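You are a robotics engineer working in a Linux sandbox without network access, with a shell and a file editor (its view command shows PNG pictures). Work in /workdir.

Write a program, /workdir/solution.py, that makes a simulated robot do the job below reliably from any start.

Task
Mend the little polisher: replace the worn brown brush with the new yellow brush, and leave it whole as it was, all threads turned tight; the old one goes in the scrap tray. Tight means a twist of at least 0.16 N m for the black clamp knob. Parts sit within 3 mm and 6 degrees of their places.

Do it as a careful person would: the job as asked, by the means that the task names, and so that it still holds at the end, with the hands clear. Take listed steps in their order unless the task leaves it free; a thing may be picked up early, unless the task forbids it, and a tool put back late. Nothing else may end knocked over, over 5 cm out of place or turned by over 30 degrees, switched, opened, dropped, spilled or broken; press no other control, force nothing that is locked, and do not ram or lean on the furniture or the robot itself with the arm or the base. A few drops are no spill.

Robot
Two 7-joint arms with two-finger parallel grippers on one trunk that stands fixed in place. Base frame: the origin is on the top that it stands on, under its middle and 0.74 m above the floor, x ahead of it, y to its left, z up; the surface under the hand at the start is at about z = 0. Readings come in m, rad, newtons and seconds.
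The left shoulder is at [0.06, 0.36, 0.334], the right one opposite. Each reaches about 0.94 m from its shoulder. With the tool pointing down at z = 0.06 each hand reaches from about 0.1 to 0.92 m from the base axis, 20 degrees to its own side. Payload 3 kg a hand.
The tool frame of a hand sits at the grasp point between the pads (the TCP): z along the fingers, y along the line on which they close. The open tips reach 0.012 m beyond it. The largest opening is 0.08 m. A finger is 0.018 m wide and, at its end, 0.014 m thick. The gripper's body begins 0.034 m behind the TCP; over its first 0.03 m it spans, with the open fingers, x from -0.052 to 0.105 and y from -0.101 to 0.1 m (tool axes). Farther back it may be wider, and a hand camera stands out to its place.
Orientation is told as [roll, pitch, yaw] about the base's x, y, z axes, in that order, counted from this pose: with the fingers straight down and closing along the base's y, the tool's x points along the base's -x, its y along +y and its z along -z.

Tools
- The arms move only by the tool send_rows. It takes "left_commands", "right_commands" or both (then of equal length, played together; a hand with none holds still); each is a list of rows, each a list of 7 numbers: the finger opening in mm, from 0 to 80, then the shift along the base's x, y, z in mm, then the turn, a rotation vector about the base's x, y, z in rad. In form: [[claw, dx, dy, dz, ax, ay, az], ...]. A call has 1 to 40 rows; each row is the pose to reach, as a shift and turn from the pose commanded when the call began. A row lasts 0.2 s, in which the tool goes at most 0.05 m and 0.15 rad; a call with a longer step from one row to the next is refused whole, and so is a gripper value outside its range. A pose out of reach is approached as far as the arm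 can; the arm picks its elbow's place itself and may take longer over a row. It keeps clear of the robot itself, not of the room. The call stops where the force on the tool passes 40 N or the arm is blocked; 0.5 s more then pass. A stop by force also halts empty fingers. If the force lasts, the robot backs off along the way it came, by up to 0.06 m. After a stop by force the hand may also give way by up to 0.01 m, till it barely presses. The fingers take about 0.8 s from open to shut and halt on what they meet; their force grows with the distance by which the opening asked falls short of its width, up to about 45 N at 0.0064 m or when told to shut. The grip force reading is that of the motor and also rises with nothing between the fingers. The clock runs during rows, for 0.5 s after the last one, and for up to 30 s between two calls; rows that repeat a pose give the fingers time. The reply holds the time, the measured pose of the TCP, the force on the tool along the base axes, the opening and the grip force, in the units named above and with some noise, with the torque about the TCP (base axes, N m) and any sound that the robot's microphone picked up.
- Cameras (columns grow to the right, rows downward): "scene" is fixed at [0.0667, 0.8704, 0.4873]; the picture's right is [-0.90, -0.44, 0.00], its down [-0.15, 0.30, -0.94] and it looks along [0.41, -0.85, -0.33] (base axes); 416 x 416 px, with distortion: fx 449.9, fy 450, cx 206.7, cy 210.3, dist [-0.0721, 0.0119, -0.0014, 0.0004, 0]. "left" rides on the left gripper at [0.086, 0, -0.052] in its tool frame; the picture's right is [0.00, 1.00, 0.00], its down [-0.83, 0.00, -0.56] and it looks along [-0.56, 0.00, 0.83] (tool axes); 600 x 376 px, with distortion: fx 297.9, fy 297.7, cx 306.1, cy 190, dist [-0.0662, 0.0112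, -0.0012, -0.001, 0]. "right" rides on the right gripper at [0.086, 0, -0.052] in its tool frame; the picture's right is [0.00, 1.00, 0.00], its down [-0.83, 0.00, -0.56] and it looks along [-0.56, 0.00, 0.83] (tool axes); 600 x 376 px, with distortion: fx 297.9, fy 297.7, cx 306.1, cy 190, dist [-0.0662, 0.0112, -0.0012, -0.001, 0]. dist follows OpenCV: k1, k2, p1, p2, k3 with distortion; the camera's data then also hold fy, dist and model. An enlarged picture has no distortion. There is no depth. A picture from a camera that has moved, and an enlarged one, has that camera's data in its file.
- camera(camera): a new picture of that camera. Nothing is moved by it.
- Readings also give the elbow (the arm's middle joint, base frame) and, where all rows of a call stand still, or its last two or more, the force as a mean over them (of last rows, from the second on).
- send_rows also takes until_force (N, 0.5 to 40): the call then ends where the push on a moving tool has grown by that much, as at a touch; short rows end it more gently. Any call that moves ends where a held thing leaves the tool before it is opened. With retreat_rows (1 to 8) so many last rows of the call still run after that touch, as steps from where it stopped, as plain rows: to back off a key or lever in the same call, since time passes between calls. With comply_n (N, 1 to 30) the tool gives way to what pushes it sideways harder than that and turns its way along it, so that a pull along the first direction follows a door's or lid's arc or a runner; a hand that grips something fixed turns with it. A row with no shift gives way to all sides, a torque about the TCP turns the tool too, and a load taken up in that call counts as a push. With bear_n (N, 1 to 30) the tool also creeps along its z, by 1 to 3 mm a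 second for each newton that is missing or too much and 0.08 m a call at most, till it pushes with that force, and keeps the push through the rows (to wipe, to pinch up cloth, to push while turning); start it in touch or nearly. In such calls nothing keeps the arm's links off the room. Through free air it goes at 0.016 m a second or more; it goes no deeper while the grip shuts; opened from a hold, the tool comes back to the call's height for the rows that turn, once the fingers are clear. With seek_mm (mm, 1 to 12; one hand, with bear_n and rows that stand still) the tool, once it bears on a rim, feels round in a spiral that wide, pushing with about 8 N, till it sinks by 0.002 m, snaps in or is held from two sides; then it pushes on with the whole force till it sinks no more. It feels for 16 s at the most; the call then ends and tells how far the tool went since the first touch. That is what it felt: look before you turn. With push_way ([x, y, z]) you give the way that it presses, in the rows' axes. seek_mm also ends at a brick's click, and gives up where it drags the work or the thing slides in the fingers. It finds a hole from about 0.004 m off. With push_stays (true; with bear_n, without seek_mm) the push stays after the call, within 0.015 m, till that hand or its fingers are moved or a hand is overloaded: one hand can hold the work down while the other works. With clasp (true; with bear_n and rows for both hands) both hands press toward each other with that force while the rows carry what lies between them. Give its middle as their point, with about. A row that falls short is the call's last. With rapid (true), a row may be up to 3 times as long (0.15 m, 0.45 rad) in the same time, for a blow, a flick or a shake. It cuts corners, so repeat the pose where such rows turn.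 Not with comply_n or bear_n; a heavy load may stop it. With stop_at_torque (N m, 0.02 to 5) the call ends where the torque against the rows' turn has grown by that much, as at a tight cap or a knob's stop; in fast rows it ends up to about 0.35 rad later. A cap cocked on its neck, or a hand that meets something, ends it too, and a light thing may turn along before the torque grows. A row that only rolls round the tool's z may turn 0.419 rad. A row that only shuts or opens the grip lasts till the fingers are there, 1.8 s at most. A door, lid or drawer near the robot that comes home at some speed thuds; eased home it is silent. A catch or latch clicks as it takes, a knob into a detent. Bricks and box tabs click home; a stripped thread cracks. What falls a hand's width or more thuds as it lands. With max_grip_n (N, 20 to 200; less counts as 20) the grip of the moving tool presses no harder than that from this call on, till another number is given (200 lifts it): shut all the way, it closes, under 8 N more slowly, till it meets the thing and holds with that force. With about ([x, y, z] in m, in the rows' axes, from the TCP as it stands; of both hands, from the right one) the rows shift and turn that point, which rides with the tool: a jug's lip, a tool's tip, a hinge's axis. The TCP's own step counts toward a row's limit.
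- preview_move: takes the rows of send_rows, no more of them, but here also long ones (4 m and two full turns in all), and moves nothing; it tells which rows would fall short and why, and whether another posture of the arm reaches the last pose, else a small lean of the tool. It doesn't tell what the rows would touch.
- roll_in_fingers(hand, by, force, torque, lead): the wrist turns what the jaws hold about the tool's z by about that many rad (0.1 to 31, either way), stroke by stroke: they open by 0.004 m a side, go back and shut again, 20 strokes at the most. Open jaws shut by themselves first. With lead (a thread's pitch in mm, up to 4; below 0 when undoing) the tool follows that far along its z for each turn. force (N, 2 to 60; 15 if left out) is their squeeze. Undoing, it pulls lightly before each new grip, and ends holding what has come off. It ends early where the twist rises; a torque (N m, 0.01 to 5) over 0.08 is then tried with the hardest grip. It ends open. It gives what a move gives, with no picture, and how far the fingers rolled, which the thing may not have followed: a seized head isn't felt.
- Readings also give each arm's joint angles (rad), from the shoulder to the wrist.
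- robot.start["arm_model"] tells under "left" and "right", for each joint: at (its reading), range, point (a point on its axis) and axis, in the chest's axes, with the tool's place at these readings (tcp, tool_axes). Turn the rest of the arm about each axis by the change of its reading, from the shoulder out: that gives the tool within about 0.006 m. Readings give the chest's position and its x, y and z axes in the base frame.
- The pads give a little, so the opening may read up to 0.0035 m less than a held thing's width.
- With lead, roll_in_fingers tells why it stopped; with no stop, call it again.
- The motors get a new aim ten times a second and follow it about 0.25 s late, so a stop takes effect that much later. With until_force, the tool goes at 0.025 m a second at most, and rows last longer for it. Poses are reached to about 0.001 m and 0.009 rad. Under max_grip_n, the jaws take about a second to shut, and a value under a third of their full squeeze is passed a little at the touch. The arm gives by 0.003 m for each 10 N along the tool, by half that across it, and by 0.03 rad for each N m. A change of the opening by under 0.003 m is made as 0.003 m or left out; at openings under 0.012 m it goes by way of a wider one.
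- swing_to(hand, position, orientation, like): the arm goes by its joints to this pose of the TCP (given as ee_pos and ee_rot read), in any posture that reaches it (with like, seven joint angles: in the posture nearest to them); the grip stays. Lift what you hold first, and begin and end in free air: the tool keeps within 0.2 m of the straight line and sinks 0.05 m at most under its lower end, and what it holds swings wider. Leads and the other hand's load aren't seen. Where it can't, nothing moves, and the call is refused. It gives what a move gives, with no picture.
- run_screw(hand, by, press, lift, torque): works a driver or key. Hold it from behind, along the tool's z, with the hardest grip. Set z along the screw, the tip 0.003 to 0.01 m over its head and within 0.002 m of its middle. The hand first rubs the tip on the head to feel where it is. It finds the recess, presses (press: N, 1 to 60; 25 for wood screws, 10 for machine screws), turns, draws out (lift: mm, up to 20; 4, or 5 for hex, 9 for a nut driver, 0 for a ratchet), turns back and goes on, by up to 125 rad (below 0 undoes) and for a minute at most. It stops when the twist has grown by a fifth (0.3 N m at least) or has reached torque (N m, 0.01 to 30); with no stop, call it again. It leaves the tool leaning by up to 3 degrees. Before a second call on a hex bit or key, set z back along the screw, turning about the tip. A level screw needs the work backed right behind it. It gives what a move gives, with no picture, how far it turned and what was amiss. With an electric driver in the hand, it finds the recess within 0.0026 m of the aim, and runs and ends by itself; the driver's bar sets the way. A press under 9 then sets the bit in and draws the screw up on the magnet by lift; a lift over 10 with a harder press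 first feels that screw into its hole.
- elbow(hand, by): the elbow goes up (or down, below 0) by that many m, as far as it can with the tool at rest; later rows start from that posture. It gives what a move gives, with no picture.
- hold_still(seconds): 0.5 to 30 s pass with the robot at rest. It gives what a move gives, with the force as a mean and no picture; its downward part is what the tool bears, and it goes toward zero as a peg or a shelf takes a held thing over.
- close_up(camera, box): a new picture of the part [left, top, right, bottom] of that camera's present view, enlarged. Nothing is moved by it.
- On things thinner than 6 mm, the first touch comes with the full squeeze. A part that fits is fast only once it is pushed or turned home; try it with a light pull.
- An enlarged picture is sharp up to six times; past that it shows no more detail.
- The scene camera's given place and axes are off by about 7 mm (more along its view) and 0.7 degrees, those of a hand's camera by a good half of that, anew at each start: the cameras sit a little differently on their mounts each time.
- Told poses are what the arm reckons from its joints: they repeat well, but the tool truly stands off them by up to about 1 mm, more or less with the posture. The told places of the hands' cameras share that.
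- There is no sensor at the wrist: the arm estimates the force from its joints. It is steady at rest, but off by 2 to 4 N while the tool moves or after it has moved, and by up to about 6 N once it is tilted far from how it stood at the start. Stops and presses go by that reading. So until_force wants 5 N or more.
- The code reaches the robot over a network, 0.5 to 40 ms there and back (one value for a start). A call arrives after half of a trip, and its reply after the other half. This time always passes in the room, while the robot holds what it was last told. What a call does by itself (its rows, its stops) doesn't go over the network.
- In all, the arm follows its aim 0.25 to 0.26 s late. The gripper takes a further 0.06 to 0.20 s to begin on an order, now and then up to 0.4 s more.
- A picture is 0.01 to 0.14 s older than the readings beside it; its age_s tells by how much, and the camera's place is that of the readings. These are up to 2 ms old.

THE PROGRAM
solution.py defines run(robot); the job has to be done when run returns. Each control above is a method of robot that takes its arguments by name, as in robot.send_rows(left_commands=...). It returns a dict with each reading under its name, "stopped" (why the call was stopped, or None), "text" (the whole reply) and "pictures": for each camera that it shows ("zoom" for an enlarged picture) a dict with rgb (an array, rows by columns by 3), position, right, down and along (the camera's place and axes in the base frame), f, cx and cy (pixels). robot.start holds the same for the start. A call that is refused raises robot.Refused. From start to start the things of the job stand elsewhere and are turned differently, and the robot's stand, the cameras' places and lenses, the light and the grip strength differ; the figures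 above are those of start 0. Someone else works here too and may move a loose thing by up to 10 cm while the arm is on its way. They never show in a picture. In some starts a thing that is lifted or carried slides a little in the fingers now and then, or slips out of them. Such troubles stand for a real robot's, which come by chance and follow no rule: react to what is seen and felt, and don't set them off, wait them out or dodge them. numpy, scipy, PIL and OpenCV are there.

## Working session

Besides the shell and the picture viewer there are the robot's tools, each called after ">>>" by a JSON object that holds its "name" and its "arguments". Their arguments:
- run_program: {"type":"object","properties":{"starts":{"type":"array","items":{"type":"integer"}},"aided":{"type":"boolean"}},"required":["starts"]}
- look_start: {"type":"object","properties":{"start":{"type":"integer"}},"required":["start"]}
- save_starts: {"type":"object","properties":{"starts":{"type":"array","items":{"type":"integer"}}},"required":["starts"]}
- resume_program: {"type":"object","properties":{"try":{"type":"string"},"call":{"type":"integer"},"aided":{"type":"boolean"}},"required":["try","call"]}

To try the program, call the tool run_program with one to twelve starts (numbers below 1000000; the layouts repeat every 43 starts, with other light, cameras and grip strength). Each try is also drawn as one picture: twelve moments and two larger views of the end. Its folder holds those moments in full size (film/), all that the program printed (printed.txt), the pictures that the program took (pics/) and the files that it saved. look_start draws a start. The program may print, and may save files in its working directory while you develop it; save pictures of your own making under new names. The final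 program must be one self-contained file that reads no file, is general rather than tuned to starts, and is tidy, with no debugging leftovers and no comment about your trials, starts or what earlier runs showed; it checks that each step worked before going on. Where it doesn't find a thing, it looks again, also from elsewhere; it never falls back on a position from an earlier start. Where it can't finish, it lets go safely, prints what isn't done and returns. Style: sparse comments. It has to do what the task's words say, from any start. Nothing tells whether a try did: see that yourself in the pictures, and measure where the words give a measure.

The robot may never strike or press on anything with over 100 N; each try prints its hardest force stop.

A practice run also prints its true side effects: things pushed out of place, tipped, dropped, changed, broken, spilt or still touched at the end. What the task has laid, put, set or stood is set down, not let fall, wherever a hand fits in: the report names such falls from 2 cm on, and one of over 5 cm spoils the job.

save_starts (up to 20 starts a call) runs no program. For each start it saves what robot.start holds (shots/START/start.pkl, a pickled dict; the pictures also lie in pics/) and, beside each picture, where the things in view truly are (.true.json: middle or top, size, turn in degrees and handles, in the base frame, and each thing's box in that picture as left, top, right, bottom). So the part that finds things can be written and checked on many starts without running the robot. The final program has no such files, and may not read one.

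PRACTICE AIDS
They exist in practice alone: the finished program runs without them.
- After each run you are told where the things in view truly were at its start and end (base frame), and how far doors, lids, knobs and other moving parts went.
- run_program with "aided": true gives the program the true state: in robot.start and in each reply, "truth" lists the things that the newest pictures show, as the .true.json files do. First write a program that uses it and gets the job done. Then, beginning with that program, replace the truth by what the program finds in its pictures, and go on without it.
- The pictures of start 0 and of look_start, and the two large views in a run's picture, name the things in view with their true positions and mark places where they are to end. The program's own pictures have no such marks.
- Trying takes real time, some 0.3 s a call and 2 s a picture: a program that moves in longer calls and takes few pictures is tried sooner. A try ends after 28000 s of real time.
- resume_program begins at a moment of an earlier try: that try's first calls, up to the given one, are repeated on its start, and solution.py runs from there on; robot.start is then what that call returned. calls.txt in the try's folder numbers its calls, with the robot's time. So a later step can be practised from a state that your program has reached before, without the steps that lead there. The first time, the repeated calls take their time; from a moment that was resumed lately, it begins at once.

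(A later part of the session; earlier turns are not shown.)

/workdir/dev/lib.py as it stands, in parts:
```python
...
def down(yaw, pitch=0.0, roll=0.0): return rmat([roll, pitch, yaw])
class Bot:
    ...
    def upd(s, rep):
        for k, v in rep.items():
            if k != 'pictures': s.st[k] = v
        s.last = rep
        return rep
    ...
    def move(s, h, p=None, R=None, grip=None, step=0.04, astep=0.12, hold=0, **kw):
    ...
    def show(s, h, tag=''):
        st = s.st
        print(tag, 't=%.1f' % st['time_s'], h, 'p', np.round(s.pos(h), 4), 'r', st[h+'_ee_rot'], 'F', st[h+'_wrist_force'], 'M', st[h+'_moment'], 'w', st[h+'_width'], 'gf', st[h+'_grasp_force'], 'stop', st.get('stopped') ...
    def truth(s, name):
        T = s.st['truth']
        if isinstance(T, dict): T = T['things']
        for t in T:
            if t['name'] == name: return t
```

>>> {"name": "run_program", "arguments": {"starts": [0], "aided": true}}

```text
start 0: the program ran to its end; ended at 11 s after 18 calls; force stops 0; side effects: none; picture: runs/005_start0/film.png
truly, at the start (base frame, m): little polisher middle [0.256, -0.017, 0.085], turned -57.0 degrees; black shine brush middle [0.256, -0.017, 0.102], turned -57.0 degrees; cream buffing wheel middle [0.256, -0.017, 0.131], turned -57.0 degrees; steel flange middle [0.256, -0.017, 0.152], turned -57.0 degrees; black clamp knob middle [0.256, -0.017, 0.169], turned -57.0 degrees; worn brown brush middle [0.256, -0.017, 0.061], turned -57.0 degrees; scrap tray top [0.26, 0.235, 0.004], turned -90.0 degrees; polisher leaflet middle [0.554, 0.036, 0.133], turned -91.0 degrees; waterproofing spray can middle [0.71, 0.53, 0.095], turned -90.0 degrees
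truly, at the end (base frame, m): little polisher middle [0.256, -0.017, 0.085], turned -57.0 degrees; new yellow brush middle [0.07, -0.185, 0.015], turned 70.0 degrees; black shine brush middle [0.256, -0.017, 0.102], turned -57.0 degrees; cream buffing wheel middle [0.256, -0.017, 0.131], turned -57.0 degrees; steel flange middle [0.256, -0.017, 0.152], turned -57.0 degrees; black clamp knob middle [0.256, -0.017, 0.169], turned -57.0 degrees; worn brown brush middle [0.256, -0.017, 0.061], turned -57.0 degrees; scrap tray top [0.26, 0.235, 0.004], turned -90.0 degrees; polisher leaflet middle [0.554, 0.036, 0.133], turned -91.0 degrees; scrap tray middle [0.26, 0.235, 0.011], turned -90.0 degrees; waterproofing spray can middle [0.71, 0.53, 0.095], turned -90.0 degrees
ize': [0.144, 0.124], 'yaw': -90.0}, {'name': 'polisher leaflet', 'centre': [0.554, 0.036, 0.133], 'size': [0.42, 0.193, 0.265], 'yaw': -91.0, 'tilt': 0, 'foot_top_z': [0.0, 0.265]}, {'name': 'waterproofing spray can', 'centre': [0.71, 0.53, 0.095], 'size': [0.052, 0.051, 0.19], 'yaw': -90.0, 'tilt': 0, 'foot_top_z': [0.0, 0.19]}]
 t=2.1 right p [0.3595 0.0301 0.3295] r [-0.002, -0.002, 0.001] F [-0.6, -0.3, -0.7] M [-0.04, -0.09, 0.05] w 0.08 gf 0.0 stop None q [0.564, -0.171, 0.34, 2.26, 0.063, 1.042, 0.866]
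time_s: 2.1
left_ee_pos: [0.5476, 0.3321, 0.4523]
left_ee_rot: [-0.004, -0.005, -0.001]
left_wrist_force: [0.0, 0.1, 0.0]
left_moment: [0.0, 0.0, 0.0]
left_width: 0.08
left_grasp_force: 0.1
left_joint angles: [-0.016, -0.236, 0.065, 2.021, 0.019, 1.349, 0.042]
left_elbow: [0.0661, 0.355, 0.661]
right_ee_pos: [0.3595, 0.0301, 0.3295]
right_ee_rot: [-0.002, -0.002, 0.001]
right_wrist_force: [-0.6, -0.3, -0.7]
right_moment: [-0.04, -0.09, 0.05]
right_width: 0.08
right_grasp_force: 0.0
right_joint angles: [0.564, -0.171, 0.34, 2.26, 0.063, 1.042, 0.866]
right_elbow: [0.064, -0.325, 0.6592]
right joints allow a turn about the tool's z of: [1.222, -4.538]
chest position: [0.0001, -0.0001, 0.3339]
chest axes: [[1.0, 0.0, 0.0], [0.0, 1.0, 0.0], [0.0, 0.0, 1.0]]
[]
taken
 t=3.2 right p [0.4007 0.0352 0.2803] r [0.0, -0.298, -0.002] F [0.0, 1.0, 0.8] M [-0.18, 0.1, -0.05] w 0.08 gf 0.2 stop None q [0.506, -0.094, 0.396, 2.372, -0.309, 0.695, 1.129]
2.43 times; it has an f, cx and cy of its own {'position': array([0.3024, 0.0351, 0.3038]), 'right': array([2.1e-03, 1.0e+00, 7.0e-04]), 'down': array([ 0.6243, -0.0018,  0.7813]), 'along': array([ 0.7813, -0.0013, -0.6243]), 'f': 722.7, 'cx': 63.6, 'cy': 174.9, 'age_s': 0.04, 'rgb': (377, 600, 3)}
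 t=5.5 right p [ 0.3048 -0.0167  0.2997] r [0.007, 0.592, 0.007] F [-0.3, -0.7, -1.9] M [0.16, 0.08, -0.24] w 0.08 gf 0.0 stop None q [0.524, -0.093, 0.239, 2.248, 0.421, 1.45, 0.6]
 t=8.8 right p [ 0.2566 -0.1673  0.2496] r [0.0, 0.0, 1.567] F [1.2, -1.4, 0.2] M [0.2, 0.35, -0.01] w 0.08 gf 0.0 stop None q [0.71, -0.82, 0.077, 3.002, 0.068, 0.958, -0.845]
 t=10.5 right p [ 0.2571 -0.1535  0.2046] r [-0.001, -0.268, 1.569] F [0.4, -1.2, 0.0] M [0.15, 0.1, -0.11] w 0.08 gf 0.0 stop None q [-0.349, -1.723, 1.243, 3.033, 1.527, 1.812, -1.756]
 t=11.3 right p [ 0.2581 -0.1529  0.2034] r [0.005, -0.278, 1.565] F [0.2, -1.4, 0.0] M [0.17, 0.02, -0.12] w 0.08 gf 0.0 stop None q [-0.36, -1.71, 1.244, 3.032, 1.536, 1.812, -1.763]
```

```bash
cd /workdir; ls runs/005_start0 runs/005_start0/pics; cat runs/005_start0/calls.txt; cat > dev/mont.py <<'E'
import sys
from PIL import Image
out=sys.argv[1]; cols=int(sys.argv[2]); fs=sys.argv[3:]
ims=[Image.open(f).convert('RGB') for f in fs]
w=max(i.size[0] for i in ims); h=max(i.size[1] for i in ims)
rows=(len(ims)+cols-1)//cols
W=Image.new('RGB',(w*cols,h*rows))
for i,im in enumerate(ims): W.paste(im,((i%cols)*w,(i//cols)*h))
W.save(out)
E
python3 dev/mont.py pics/a.png 3 $(ls runs/005_start0/pics/*.png | grep -v 000_)
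```

```text
runs/005_start0:
calls.txt
film
film.png
pics
printed.txt
solution.py

runs/005_start0/pics:
000_left.json
000_left.png
000_right.json
000_right.png
000_scene.json
000_scene.png
002_right.json
002_right.png
004_right.json
004_right.png
005_zoom.json
005_zoom.png
006_zoom.json
006_zoom.png
007_zoom.json
007_zoom.png
008_zoom.json
008_zoom.png
011_right.json
011_right.png
012_zoom.json
012_zoom.png
016_right.json
016_right.png
017_zoom.json
017_zoom.png
019_right.json
019_right.png
020_zoom.json
020_zoom.png
1 2.1 s send_rows
2 2.1 s camera
3 3.2 s send_rows
4 3.2 s camera
5 3.3 s close_up
6 3.3 s close_up
7 3.3 s close_up
8 3.3 s close_up
9 5.5 s send_rows
10 5.5 s camera
11 5.5 s close_up
12 8.8 s send_rows
13 10.5 s send_rows
14 10.5 s camera
15 10.6 s close_up
16 11.3 s send_rows
17 11.3 s camera
18 11.3 s close_up
```

View /workdir/pics/a.png

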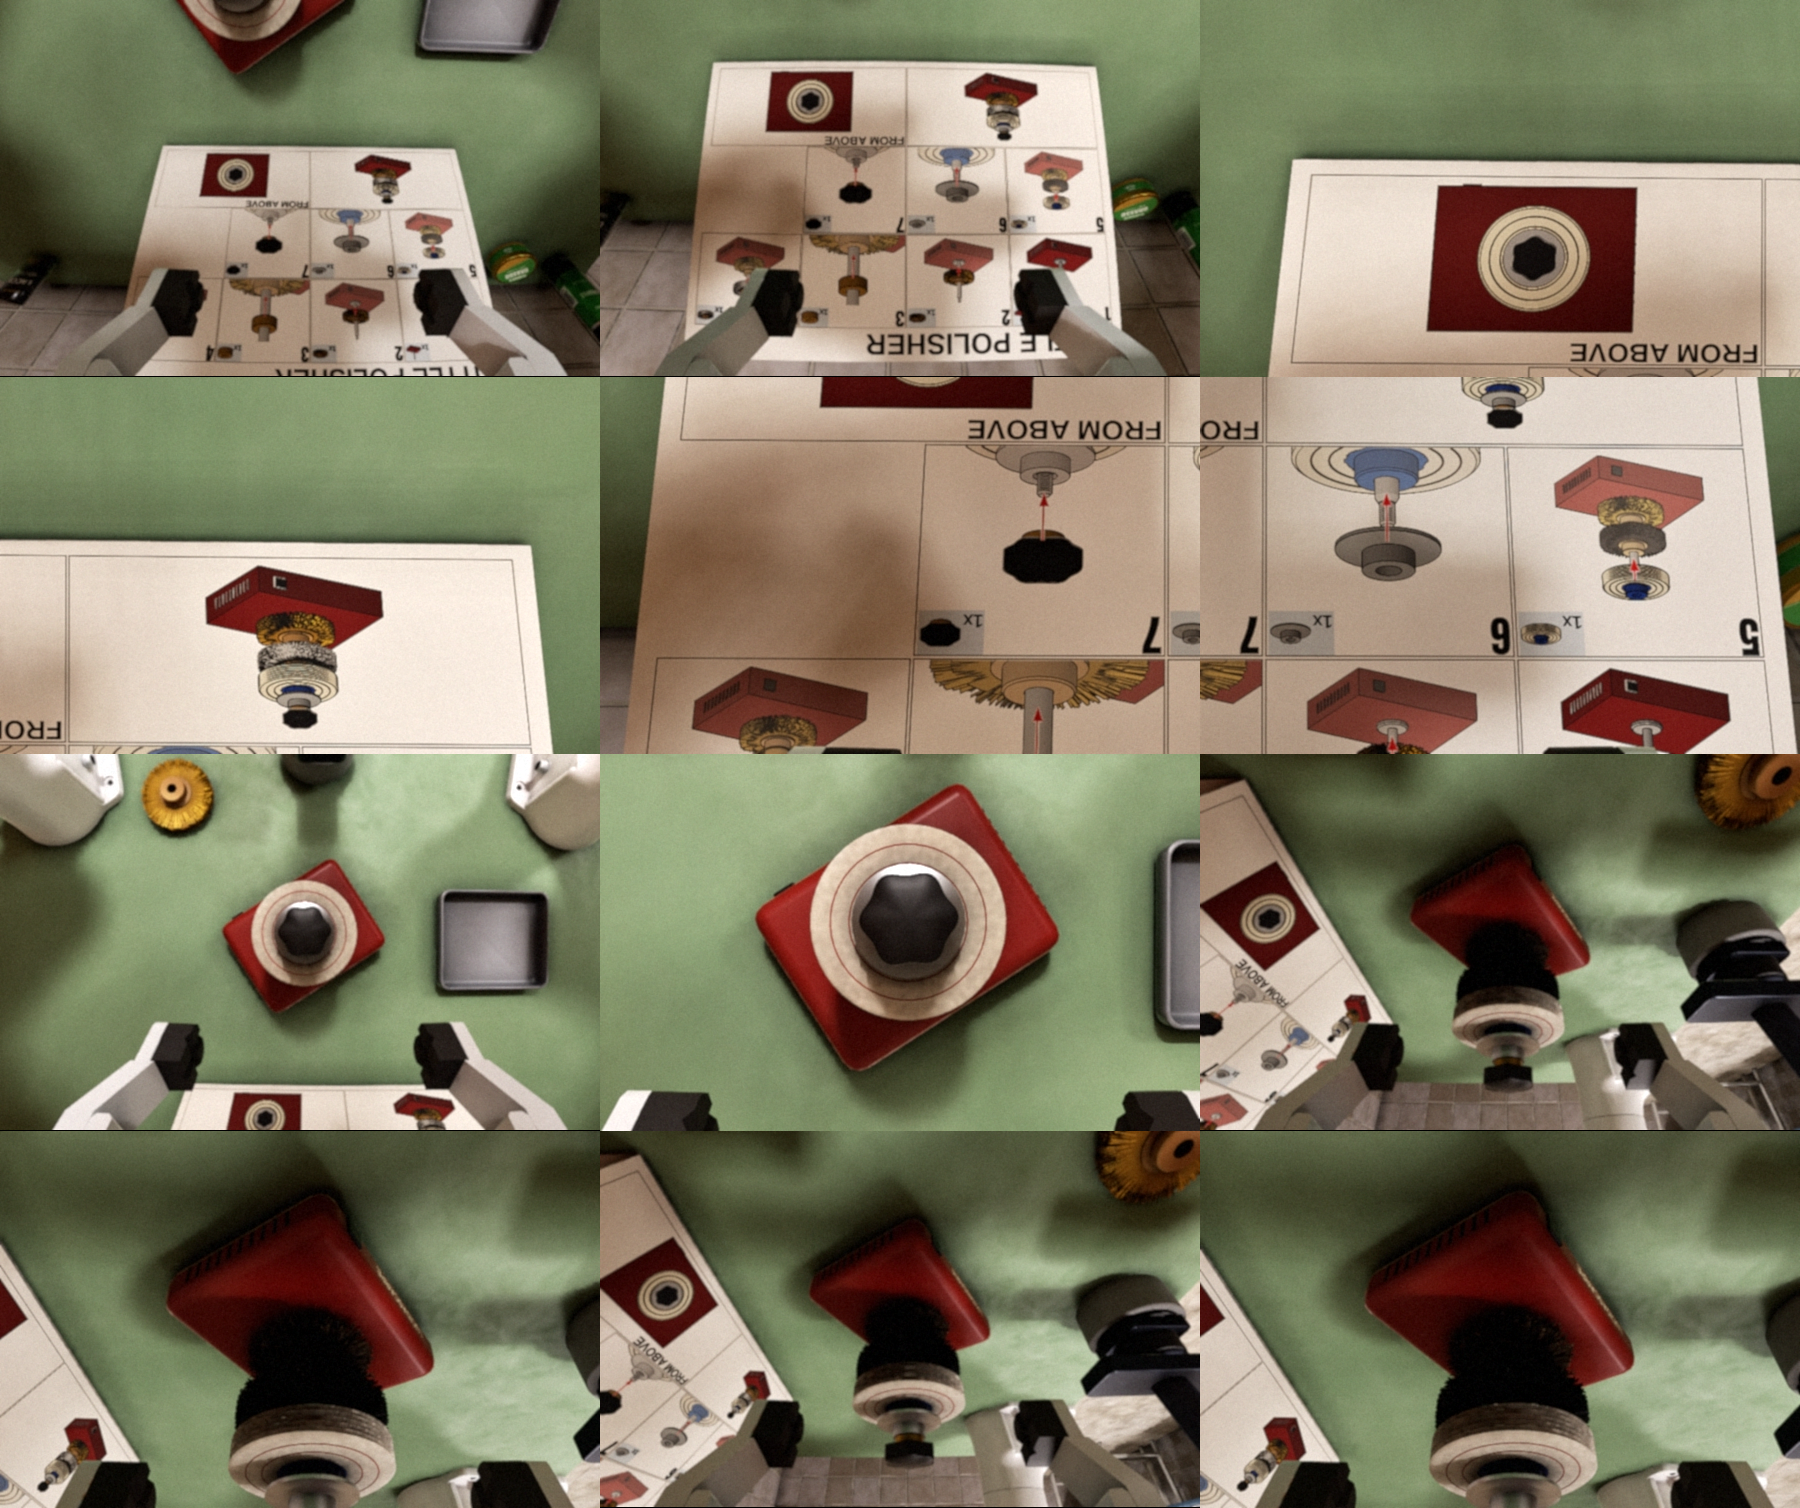

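```bash
cd /workdir; cat > dev/e2.py <<'E'
def run(robot):
    b = Bot(robot)
    P = np.array(b.truth('little polisher')['centre']); P[2] = 0
    b.move('right', [0.42, -0.05, 0.38], down(0)); b.show('right')
    b.move('left', [0.42, 0.25, 0.40], down(-np.pi/2, -0.98)); b.show('left')
    robot.camera(camera='left')
    robot.close_up(camera='left', box=[180,80,420,300])
    b.move('right', [0.42, -0.05, 0.40], down(0, 0, 1.2)); b.show('right')
    robot.camera(camera='left')
    robot.close_up(camera='left', box=[150,60,450,300])
    b.move('right', [0.42, -0.05, 0.38], down(0)); b.show('right')
    b.move('left', [0.45, 0.35, 0.45], down(0)); b.show('left')
    b.move('right', [0.45, 0.035, 0.33], down(0, -0.3)); b.show('right')
    robot.camera(camera='right')
    for box in ([80,60,240,220],[200,60,360,220],[300,60,460,220],[400,60,560,220]):
        r = robot.close_up(camera='right', box=box)
    b.move('right', [0.42, -0.25, 0.38], down(0)); b.show('right')
    robot.camera(camera='scene')
    robot.close_up(camera='scene', box=[265,200,350,285])
    b.move('left', [0.42, 0.15, 0.30], down(-np.pi/2, 0)); b.show('left')
    b.move('left', [0.38, 0.08, 0.16], down(-2.4, -0.7)); b.show('left')
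    robot.camera(camera='left')
    robot.close_up(camera='left', box=[150,50,450,300])
E
cat dev/lib.py dev/e2.py > solution.py
```

```text
(no output)
```

>>> {"name": "run_program", "arguments": {"starts": [0], "aided": true}}

```text
start 0: the program ran to its end; ended at 23 s after 22 calls; force stops 0; side effects: none; picture: runs/006_start0/film.png
truly, at the start (base frame, m): little polisher middle [0.256, -0.017, 0.085], turned -57.0 degrees; black shine brush middle [0.256, -0.017, 0.102], turned -57.0 degrees; cream buffing wheel middle [0.256, -0.017, 0.131], turned -57.0 degrees; steel flange middle [0.256, -0.017, 0.152], turned -57.0 degrees; black clamp knob middle [0.256, -0.017, 0.169], turned -57.0 degrees; worn brown brush middle [0.256, -0.017, 0.061], turned -57.0 degrees; scrap tray top [0.26, 0.235, 0.004], turned -90.0 degrees; polisher leaflet middle [0.554, 0.036, 0.133], turned -91.0 degrees; waterproofing spray can middle [0.71, 0.53, 0.095], turned -90.0 degrees
truly, at the end (base frame, m): little polisher middle [0.256, -0.017, 0.085], turned -57.0 degrees; new yellow brush middle [0.07, -0.185, 0.015], turned 70.0 degrees; brass spacer middle [0.256, -0.017, 0.081], turned -57.0 degrees; black shine brush middle [0.256, -0.017, 0.102], turned -57.0 degrees; cream buffing wheel middle [0.256, -0.017, 0.131], turned -57.0 degrees; steel flange middle [0.256, -0.017, 0.152], turned -57.0 degrees; black clamp knob middle [0.256, -0.017, 0.169], turned -57.0 degrees; worn brown brush middle [0.256, -0.017, 0.061], turned -57.0 degrees; scrap tray top [0.26, 0.235, 0.004], turned -90.0 degrees; polisher leaflet middle [0.554, 0.036, 0.133], turned -91.0 degrees; scrap tray middle [0.26, 0.235, 0.011], turned -90.0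 degrees
 t=1.4 right p [ 0.4195 -0.05    0.3799] r [-0.002, -0.003, 0.0] F [0.6, -0.6, -0.3] M [0.1, 0.11, -0.09] w 0.08 gf 0.2 stop None q [0.475, -0.26, 0.22, 2.225, 0.058, 1.169, 0.665]
 t=5.0 left p [0.42   0.2495 0.4003] r [0.003, -0.977, -1.573] F [0.6, -1.1, 0.5] M [0.05, 0.11, 0.31] w 0.08 gf 0.1 stop None q [0.518, -0.677, -0.548, 2.63, 0.717, 1.148, -1.826]
 t=7.7 right p [ 0.4201 -0.0494  0.401 ] r [1.202, 0.0, 0.0] F [1.5, -7.7, -0.7] M [0.46, 0.08, 0.1] w 0.08 gf 0.0 stop None q [0.761, -0.443, -0.281, 2.581, 1.401, 0.892, -0.457]
 t=10.5 right p [ 0.4199 -0.0508  0.3793] r [-0.002, -0.002, -0.004] F [0.1, 0.8, 0.0] M [0.08, 0.02, -0.06] w 0.08 gf 0.0 stop None q [0.459, -0.26, 0.232, 2.225, 0.061, 1.169, 0.663]
 t=14.0 left p [0.4499 0.3503 0.4499] r [0.003, -0.005, 0.001] F [-1.4, -1.4, 1.2] M [0.24, -0.04, -0.07] w 0.08 gf 0.1 stop None q [-0.171, -0.548, 0.157, 2.299, 0.079, 1.382, -0.051]
 t=15.1 right p [0.4501 0.0351 0.3305] r [-0.009, -0.291, 0.009] F [-0.3, 0.0, 0.4] M [-0.14, 0.05, -0.17] w 0.08 gf 0.0 stop None q [0.459, -0.066, 0.379, 2.206, -0.269, 0.822, 0.997]
 t=17.3 right p [ 0.4192 -0.25    0.3787] r [0.003, -0.004, 0.0] F [0.4, 0.2, 0.3] M [0.1, 0.18, -0.12] w 0.08 gf 0.2 stop None q [0.367, -0.572, -0.061, 2.505, -0.031, 1.204, 0.326]
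 t=20.7 left p [0.4197 0.1505 0.3006] r [-0.005, 0.002, -1.569] F [-0.7, -1.6, 1.1] M [0.2, 0.12, -0.12] w 0.08 gf 0.0 stop None q [0.309, -0.365, 0.211, 2.532, 0.091, 0.974, -1.114]
 t=23.0 left p [0.3805 0.0795 0.1591] r [0.004, -0.703, -2.403] F [0.8, -0.3, 1.1] M [0.0, 0.08, 0.35] w 0.08 gf 0.0 stop None q [0.503, 0.099, -0.003, 2.468, 0.805, 1.016, -2.498]
```

```bash
cd /workdir; ls runs/006_start0/pics/*.png; python3 dev/mont.py pics/a.png 3 $(ls runs/006_start0/pics/*.png | grep -v 000_)
```

```text
runs/006_start0/pics/000_left.png
runs/006_start0/pics/000_right.png
runs/006_start0/pics/000_scene.png
runs/006_start0/pics/003_left.png
runs/006_start0/pics/004_zoom.png
runs/006_start0/pics/007_left.png
runs/006_start0/pics/008_zoom.png
runs/006_start0/pics/013_right.png
runs/006_start0/pics/014_zoom.png
runs/006_start0/pics/015_zoom.png
runs/006_start0/pics/016_zoom.png
runs/006_start0/pics/017_zoom.png
runs/006_start0/pics/019_scene.png
runs/006_start0/pics/020_zoom.png
runs/006_start0/pics/024_left.png
runs/006_start0/pics/025_zoom.png
```

View /workdir/pics/a.png

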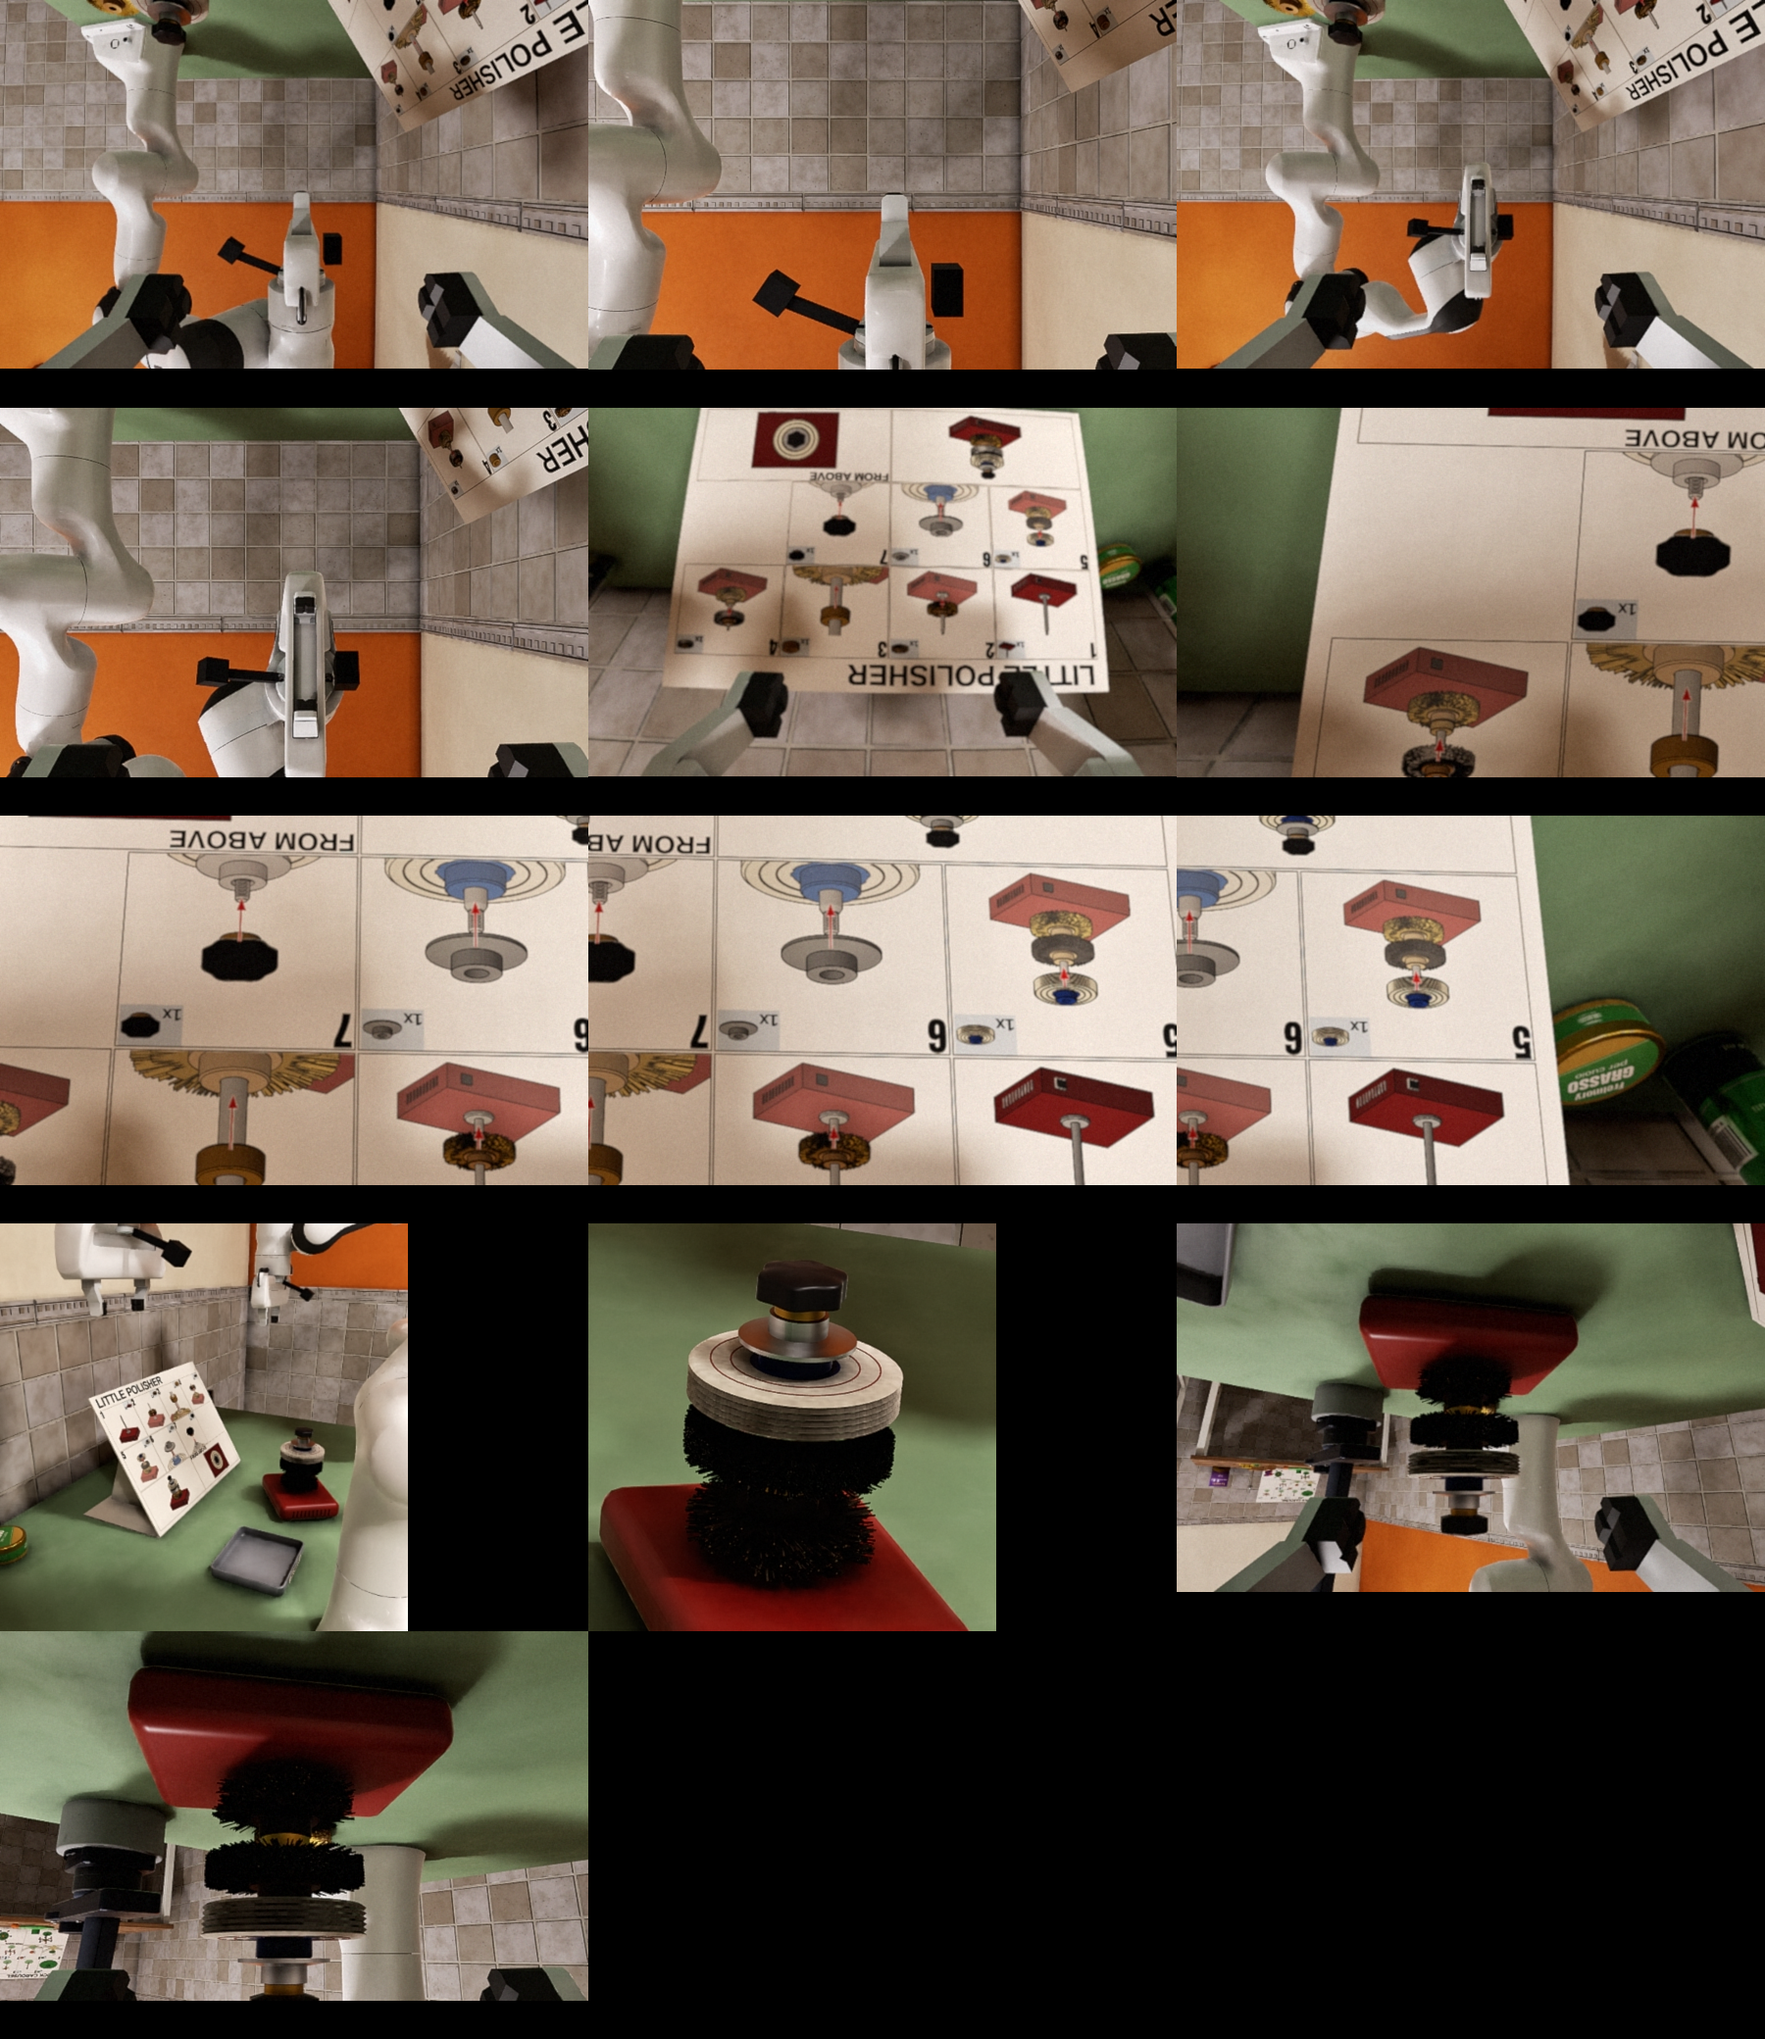

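```bash
cd /workdir; cat > dev/cam.py <<'E'
import json, numpy as np, cv2
def load(base):
    c=json.load(open(base+'.json')); c['rgb']=cv2.imread(base+'.png')[:,:,::-1].copy()
    for k in ('position','right','down','along'): c[k]=np.array(c[k])
    return c
def axes(c): return np.array([c['right'],c['down'],c['along']])
def proj(c,P):
    q=(np.asarray(P,float)-c['position'])@axes(c).T
    x=q[...,0]/q[...,2]; y=q[...,1]/q[...,2]
    if 'dist' in c:
        k1,k2,p1,p2,k3=c['dist']; r2=x*x+y*y; g=1+k1*r2+k2*r2*r2+k3*r2**3
        x,y=x*g+2*p1*x*y+p2*(r2+2*x*x), y*g+p1*(r2+2*y*y)+2*p2*x*y
    return np.stack([c['cx']+c['f']*x,c['cy']+c.get('fy',c['f'])*y],-1)
def ray(c,uv):
    uv=np.asarray(uv,float).reshape(-1,1,2)
    K=np.array([[c['f'],0,c['cx']],[0,c.get('fy',c['f']),c['cy']],[0,0,1]])
    n=cv2.undistortPoints(uv,K,np.array(c.get('dist',[0,0,0,0,0]),float)).reshape(-1,2)
    return np.c_[n,np.ones(len(n))]@axes(c)
def plane_view(c,o,u,v,ur,vr,res):
    U,V=np.meshgrid(np.arange(ur[0],ur[1],res),np.arange(vr[1],vr[0],-res))
    P=np.array(o)+U[...,None]*np.array(u)+V[...,None]*np.array(v)
    m=proj(c,P).astype(np.float32)
    return cv2.remap(c['rgb'],m[...,0],m[...,1],cv2.INTER_CUBIC)
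def grid(im,ur,vr,res,step=0.01):
    im=im.copy()
    for u in np.arange(np.ceil(ur[0]/step)*step,ur[1],step):
        x=int(round((u-ur[0])/res)); im[::4,min(x,im.shape[1]-1)]=(0,255,255); cv2.putText(im,'%d'%round(u*1000),(x+2,12),0,0.4,(0,255,255),1)
    for v in np.arange(np.ceil(vr[0]/step)*step,vr[1],step):
        y=int(round((vr[1]-v)/res)); im[min(y,im.shape[0]-1),::4]=(0,255,255); cv2.putText(im,'%d'%round(v*1000),(2,y-2),0,0.4,(0,255,255),1)
    return im
def save(p,im): cv2.imwrite(p,im[:,:,::-1])
E
python3 - <<'E'
import sys; sys.path.insert(0,'dev')
from cam import *
c=load('runs/006_start0/pics/004_zoom')
ur=(-0.13,0.08); vr=(-0.03,0.17); res=0.00025
a=grid(plane_view(c,[0.4195,-0.05,0.3799],[1,0,0],[0,0,1],ur,vr,res),ur,vr,res)
c=load('runs/006_start0/pics/024_left')
d=np.array([0.256,-0.017,0])-c['position']; d[2]=0; print(c['position'],np.linalg.norm(d)); d/=np.linalg.norm(d); u=np.cross(d,[0,0,1])
ur=(-0.1,0.1); vr=(-0.01,0.19)
c['rgb']=(255*(c['rgb']/255.)**0.55).astype(np.uint8)
b=grid(plane_view(c,[0.256,-0.017,0],u,[0,0,1],ur,vr,res),ur,vr,res)
save('pics/a.png',np.hstack([a[:800],b[:800]]))
E
```

```text
[0.4522 0.1462 0.1426] 0.2552032131459163
```

View /workdir/pics/a.png

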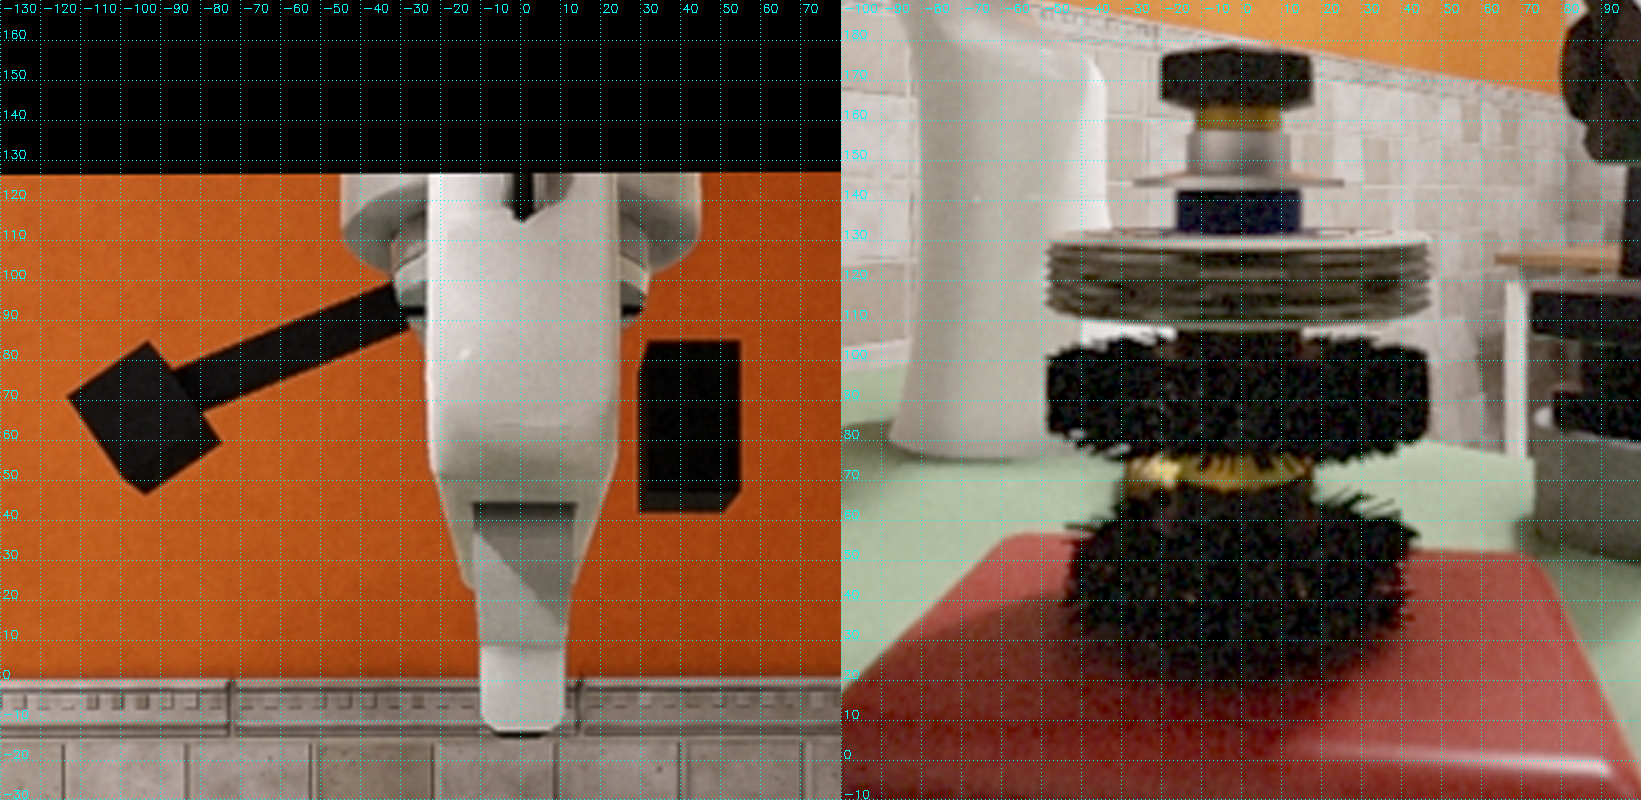

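```bash
cd /workdir; cat > dev/e3.py <<'E'
def run(robot):
    b = Bot(robot)
    P = np.array(b.truth('little polisher')['centre']); P[2] = 0
    Z = np.array([0,0,1.])
    h = 'left'
    b.move('right', [0.30, -0.45, 0.42], down(0)); b.show('right')
    b.move(h, P+0.30*Z, down(-1.0)); b.show(h)
    b.move(h, P+0.21*Z, down(-1.0), grip=60); b.show(h)
    robot.camera(camera=h)
    b.move(h, P+0.173*Z, down(-1.0), step=0.01); b.show(h)
    robot.camera(camera=h)
    for i in range(4):
        r = b.upd(robot.roll_in_fingers(hand=h, by=-12, force=20, lead=-1.25)); b.show(h)
        print(r['text'].split('chest axes')[0][:300], '...', r['text'].split('chest axes')[1]); print({k:v for k,v in r.items() if not k.startswith(('left','right','chest','text','truth'))})
        r = b.upd(robot.camera(camera=h))
        print(b.truth('black clamp knob'), b.truth('little polisher'))
        if b.st[h+'_grasp_force'] > 3: break
    robot.close_up(camera='scene', box=[265,170,350,255])
E
cat dev/lib.py dev/e3.py > solution.py
```

```text
(no output)
```

>>> {"name": "run_program", "arguments": {"starts": [0], "aided": true}}

```text
start 0: the program ran to its end; ended at 217 s after 15 calls; force stops 0; side effects: sp knob is still touched; picture: runs/007_start0/film.png
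truly, at the start (base frame, m): little polisher middle [0.256, -0.017, 0.085], turned -57.0 degrees; black shine brush middle [0.256, -0.017, 0.102], turned -57.0 degrees; cream buffing wheel middle [0.256, -0.017, 0.131], turned -57.0 degrees; steel flange middle [0.256, -0.017, 0.152], turned -57.0 degrees; black clamp knob middle [0.256, -0.017, 0.169], turned -57.0 degrees; worn brown brush middle [0.256, -0.017, 0.061], turned -57.0 degrees; scrap tray top [0.26, 0.235, 0.004], turned -90.0 degrees; polisher leaflet middle [0.554, 0.036, 0.133], turned -91.0 degrees; waterproofing spray can middle [0.71, 0.53, 0.095], turned -90.0 degrees
truly, at the end (base frame, m): little polisher middle [0.256, -0.017, 0.085], turned -57.0 degrees; black shine brush middle [0.256, -0.017, 0.102], turned -57.0 degrees; cream buffing wheel middle [0.256, -0.017, 0.131], turned -57.0 degrees; steel flange middle [0.256, -0.017, 0.152], turned -57.0 degrees; black clamp knob middle [0.256, -0.017, 0.181], turned 34.0 degrees; worn brown brush middle [0.256, -0.017, 0.061], turned -57.0 degrees; scrap tray top [0.26, 0.235, 0.004], turned -90.0 degrees; scrap tray middle [0.26, 0.235, 0.011], turned -90.0 degrees; polisher leaflet middle [0.554, 0.036, 0.133], turned -91.0 degrees
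, [0.0, 0.0, 1.0]]
fingers rolled: -12.008
strokes: 5
{'stopped': None, 'time_s': 134.4, 'fingers rolled': -12.008, 'strokes': 5, 'pictures': {}}
{'name': 'black clamp knob', 'centre': [0.256, -0.017, 0.173], 'size': [0.039, 0.039, 0.02], 'yaw': -172.0, 'tilt': 0, 'foot_top_z': [0.163, 0.183]} {'name': 'little polisher', 'centre': [0.256, -0.017, 0.085], 'size': [0.17, 0.13, 0.17], 'yaw': -57.0, 'tilt': 0, 'foot_top_z': [0.0, 0.17]}
 t=197.4 left p [ 0.2566 -0.0178  0.1786] r [0.012, -0.009, -0.377] F [-0.6, -1.7, 1.3] M [0.13, 0.04, -0.14] w 0.0585 gf 0.0 stop None q [0.525, -0.108, 0.583, 2.632, 0.079, 0.602, 0.663]
time_s: 197.4
left_ee_pos: [0.2566, -0.0178, 0.1786]
left_ee_rot: [0.012, -0.009, -0.377]
left_wrist_force: [-0.6, -1.7, 1.3]
left_mean force: [-0.55, -1.7, 1.27]
left_moment: [0.13, 0.04, -0.14]
left_width: 0.0585
left_grasp_force: 0.0
left_joint angles: [0.525, -0.108, 0.583, 2.632, 0.079, 0.602,  ... : [[1.0, 0.0, 0.0], [0.0, 1.0, 0.0], [0.0, 0.0, 1.0]]
fingers rolled: -12.008
strokes: 5
{'stopped': None, 'time_s': 197.4, 'fingers rolled': -12.008, 'strokes': 5, 'pictures': {}}
{'name': 'black clamp knob', 'centre': [0.256, -0.017, 0.176], 'size': [0.039, 0.039, 0.02], 'yaw': 154.0, 'tilt': 0, 'foot_top_z': [0.166, 0.186]} {'name': 'little polisher', 'centre': [0.256, -0.017, 0.085], 'size': [0.17, 0.13, 0.17], 'yaw': -57.0, 'tilt': 0, 'foot_top_z': [0.0, 0.17]}
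 t=216.9 left p [ 0.2562 -0.0178  0.1839] r [0.004, -0.014, 0.672] F [0.1, -0.8, -0.7] M [0.22, 0.08, -0.16] w 0.0382 gf 17.9 stop it has come off its thread and is still held q [0.443, -0.131, 0.667, 2.627, 0.115, 0.627, 1.686]
time_s: 216.9
left_ee_pos: [0.2562, -0.0178, 0.1839]
left_ee_rot: [0.004, -0.014, 0.672]
left_wrist_force: [0.1, -0.8, -0.7]
left_moment: [0.22, 0.08, -0.16]
left_width: 0.0382
left_grasp_force: 17.9
left_joint angles: [0.443, -0.131, 0.667, 2.627, 0.115, 0.627, 1.686]
left_elbow: [0.0591, 0.304, 0. ... : [[1.0, 0.0, 0.0], [0.0, 1.0, 0.0], [0.0, 0.0, 1.0]]
fingers rolled: -4.189
strokes: 2
stopped: it has come off its thread and is still held
{'stopped': 'it has come off its thread and is still held', 'time_s': 216.9, 'fingers rolled': -4.189, 'strokes': 2, 'pictures': {}}
{'name': 'black clamp knob', 'centre': [0.256, -0.017, 0.181], 'size': [0.039, 0.039, 0.02], 'yaw': 34.0, 'tilt': 1, 'foot_top_z': [0.171, 0.191]} {'name': 'little polisher', 'centre': [0.256, -0.017, 0.085], 'size': [0.17, 0.13, 0.17], 'yaw': -57.0, 'tilt': 0, 'foot_top_z': [0.0, 0.17]}
```

```bash
cd /workdir; grep -E "^ t=|black clamp|stopped:" runs/007_start0/printed.txt | cut -c1-260; python3 dev/mont.py pics/a.png 3 $(ls runs/007_start0/pics/*.png | grep -v 000_)
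```

```text
 t=2.9 right p [ 0.2995 -0.4499  0.4196] r [0.002, -0.002, 0.001] F [1.4, 0.2, -0.7] M [0.04, 0.24, -0.11] w 0.08 gf 0.0 stop None q [0.08, -1.054, -0.29, 2.639, -0.25, 1.538, -0.059]
 t=5.8 left p [ 0.2557 -0.0171  0.2999] r [0.005, 0.002, -1.002] F [1.1, -0.3, -0.4] M [0.05, 0.19, 0.03] w 0.08 gf 0.1 stop None q [0.525, -0.386, 0.548, 2.506, 0.23, 0.984, -0.091]
 t=6.9 left p [ 0.2561 -0.0169  0.2106] r [-0.004, 0.001, -1.001] F [0.6, -0.8, 1.6] M [0.18, 0.12, 0.08] w 0.0601 gf 0.0 stop None q [0.499, -0.206, 0.606, 2.613, 0.185, 0.707, -0.047]
 t=8.2 left p [ 0.2555 -0.0171  0.1719] r [-0.004, 0.001, -1.001] F [0.8, -0.7, 0.4] M [0.2, 0.24, 0.12] w 0.0601 gf 0.0 stop None q [0.475, -0.094, 0.63, 2.639, 0.108, 0.581, 0.012]
 t=71.2 left p [ 0.2563 -0.0178  0.1749] r [-0.016, 0.002, 0.751] F [1.8, -2.0, -1.0] M [0.21, 0.32, -0.03] w 0.0585 gf 0.1 stop None q [0.407, -0.113, 0.703, 2.646, 0.131, 0.571, 1.749]
{'name': 'black clamp knob', 'centre': [0.256, -0.017, 0.171], 'size': [0.039, 0.039, 0.02], 'yaw': -138.0, 'tilt': 0, 'foot_top_z': [0.161, 0.181]} {'name': 'little polisher', 'centre': [0.256, -0.017, 0.085], 'size': [0.17, 0.13, 0.17], 'yaw': -57.0, 'tilt':
 t=134.4 left p [ 0.2567 -0.0178  0.1769] r [-0.002, -0.014, 0.184] F [1.2, -2.6, 0.3] M [0.5, 0.24, -0.05] w 0.0585 gf 0.0 stop None q [0.476, -0.11, 0.632, 2.639, 0.094, 0.588, 1.211]
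{'name': 'black clamp knob', 'centre': [0.256, -0.017, 0.173], 'size': [0.039, 0.039, 0.02], 'yaw': -172.0, 'tilt': 0, 'foot_top_z': [0.163, 0.183]} {'name': 'little polisher', 'centre': [0.256, -0.017, 0.085], 'size': [0.17, 0.13, 0.17], 'yaw': -57.0, 'tilt':
 t=197.4 left p [ 0.2566 -0.0178  0.1786] r [0.012, -0.009, -0.377] F [-0.6, -1.7, 1.3] M [0.13, 0.04, -0.14] w 0.0585 gf 0.0 stop None q [0.525, -0.108, 0.583, 2.632, 0.079, 0.602, 0.663]
{'name': 'black clamp knob', 'centre': [0.256, -0.017, 0.176], 'size': [0.039, 0.039, 0.02], 'yaw': 154.0, 'tilt': 0, 'foot_top_z': [0.166, 0.186]} {'name': 'little polisher', 'centre': [0.256, -0.017, 0.085], 'size': [0.17, 0.13, 0.17], 'yaw': -57.0, 'tilt': 
 t=216.9 left p [ 0.2562 -0.0178  0.1839] r [0.004, -0.014, 0.672] F [0.1, -0.8, -0.7] M [0.22, 0.08, -0.16] w 0.0382 gf 17.9 stop it has come off its thread and is still held q [0.443, -0.131, 0.667, 2.627, 0.115, 0.627, 1.686]
stopped: it has come off its thread and is still held
{'name': 'black clamp knob', 'centre': [0.256, -0.017, 0.181], 'size': [0.039, 0.039, 0.02], 'yaw': 34.0, 'tilt': 1, 'foot_top_z': [0.171, 0.191]} {'name': 'little polisher', 'centre': [0.256, -0.017, 0.085], 'size': [0.17, 0.13, 0.17], 'yaw': -57.0, 'tilt': 0
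```

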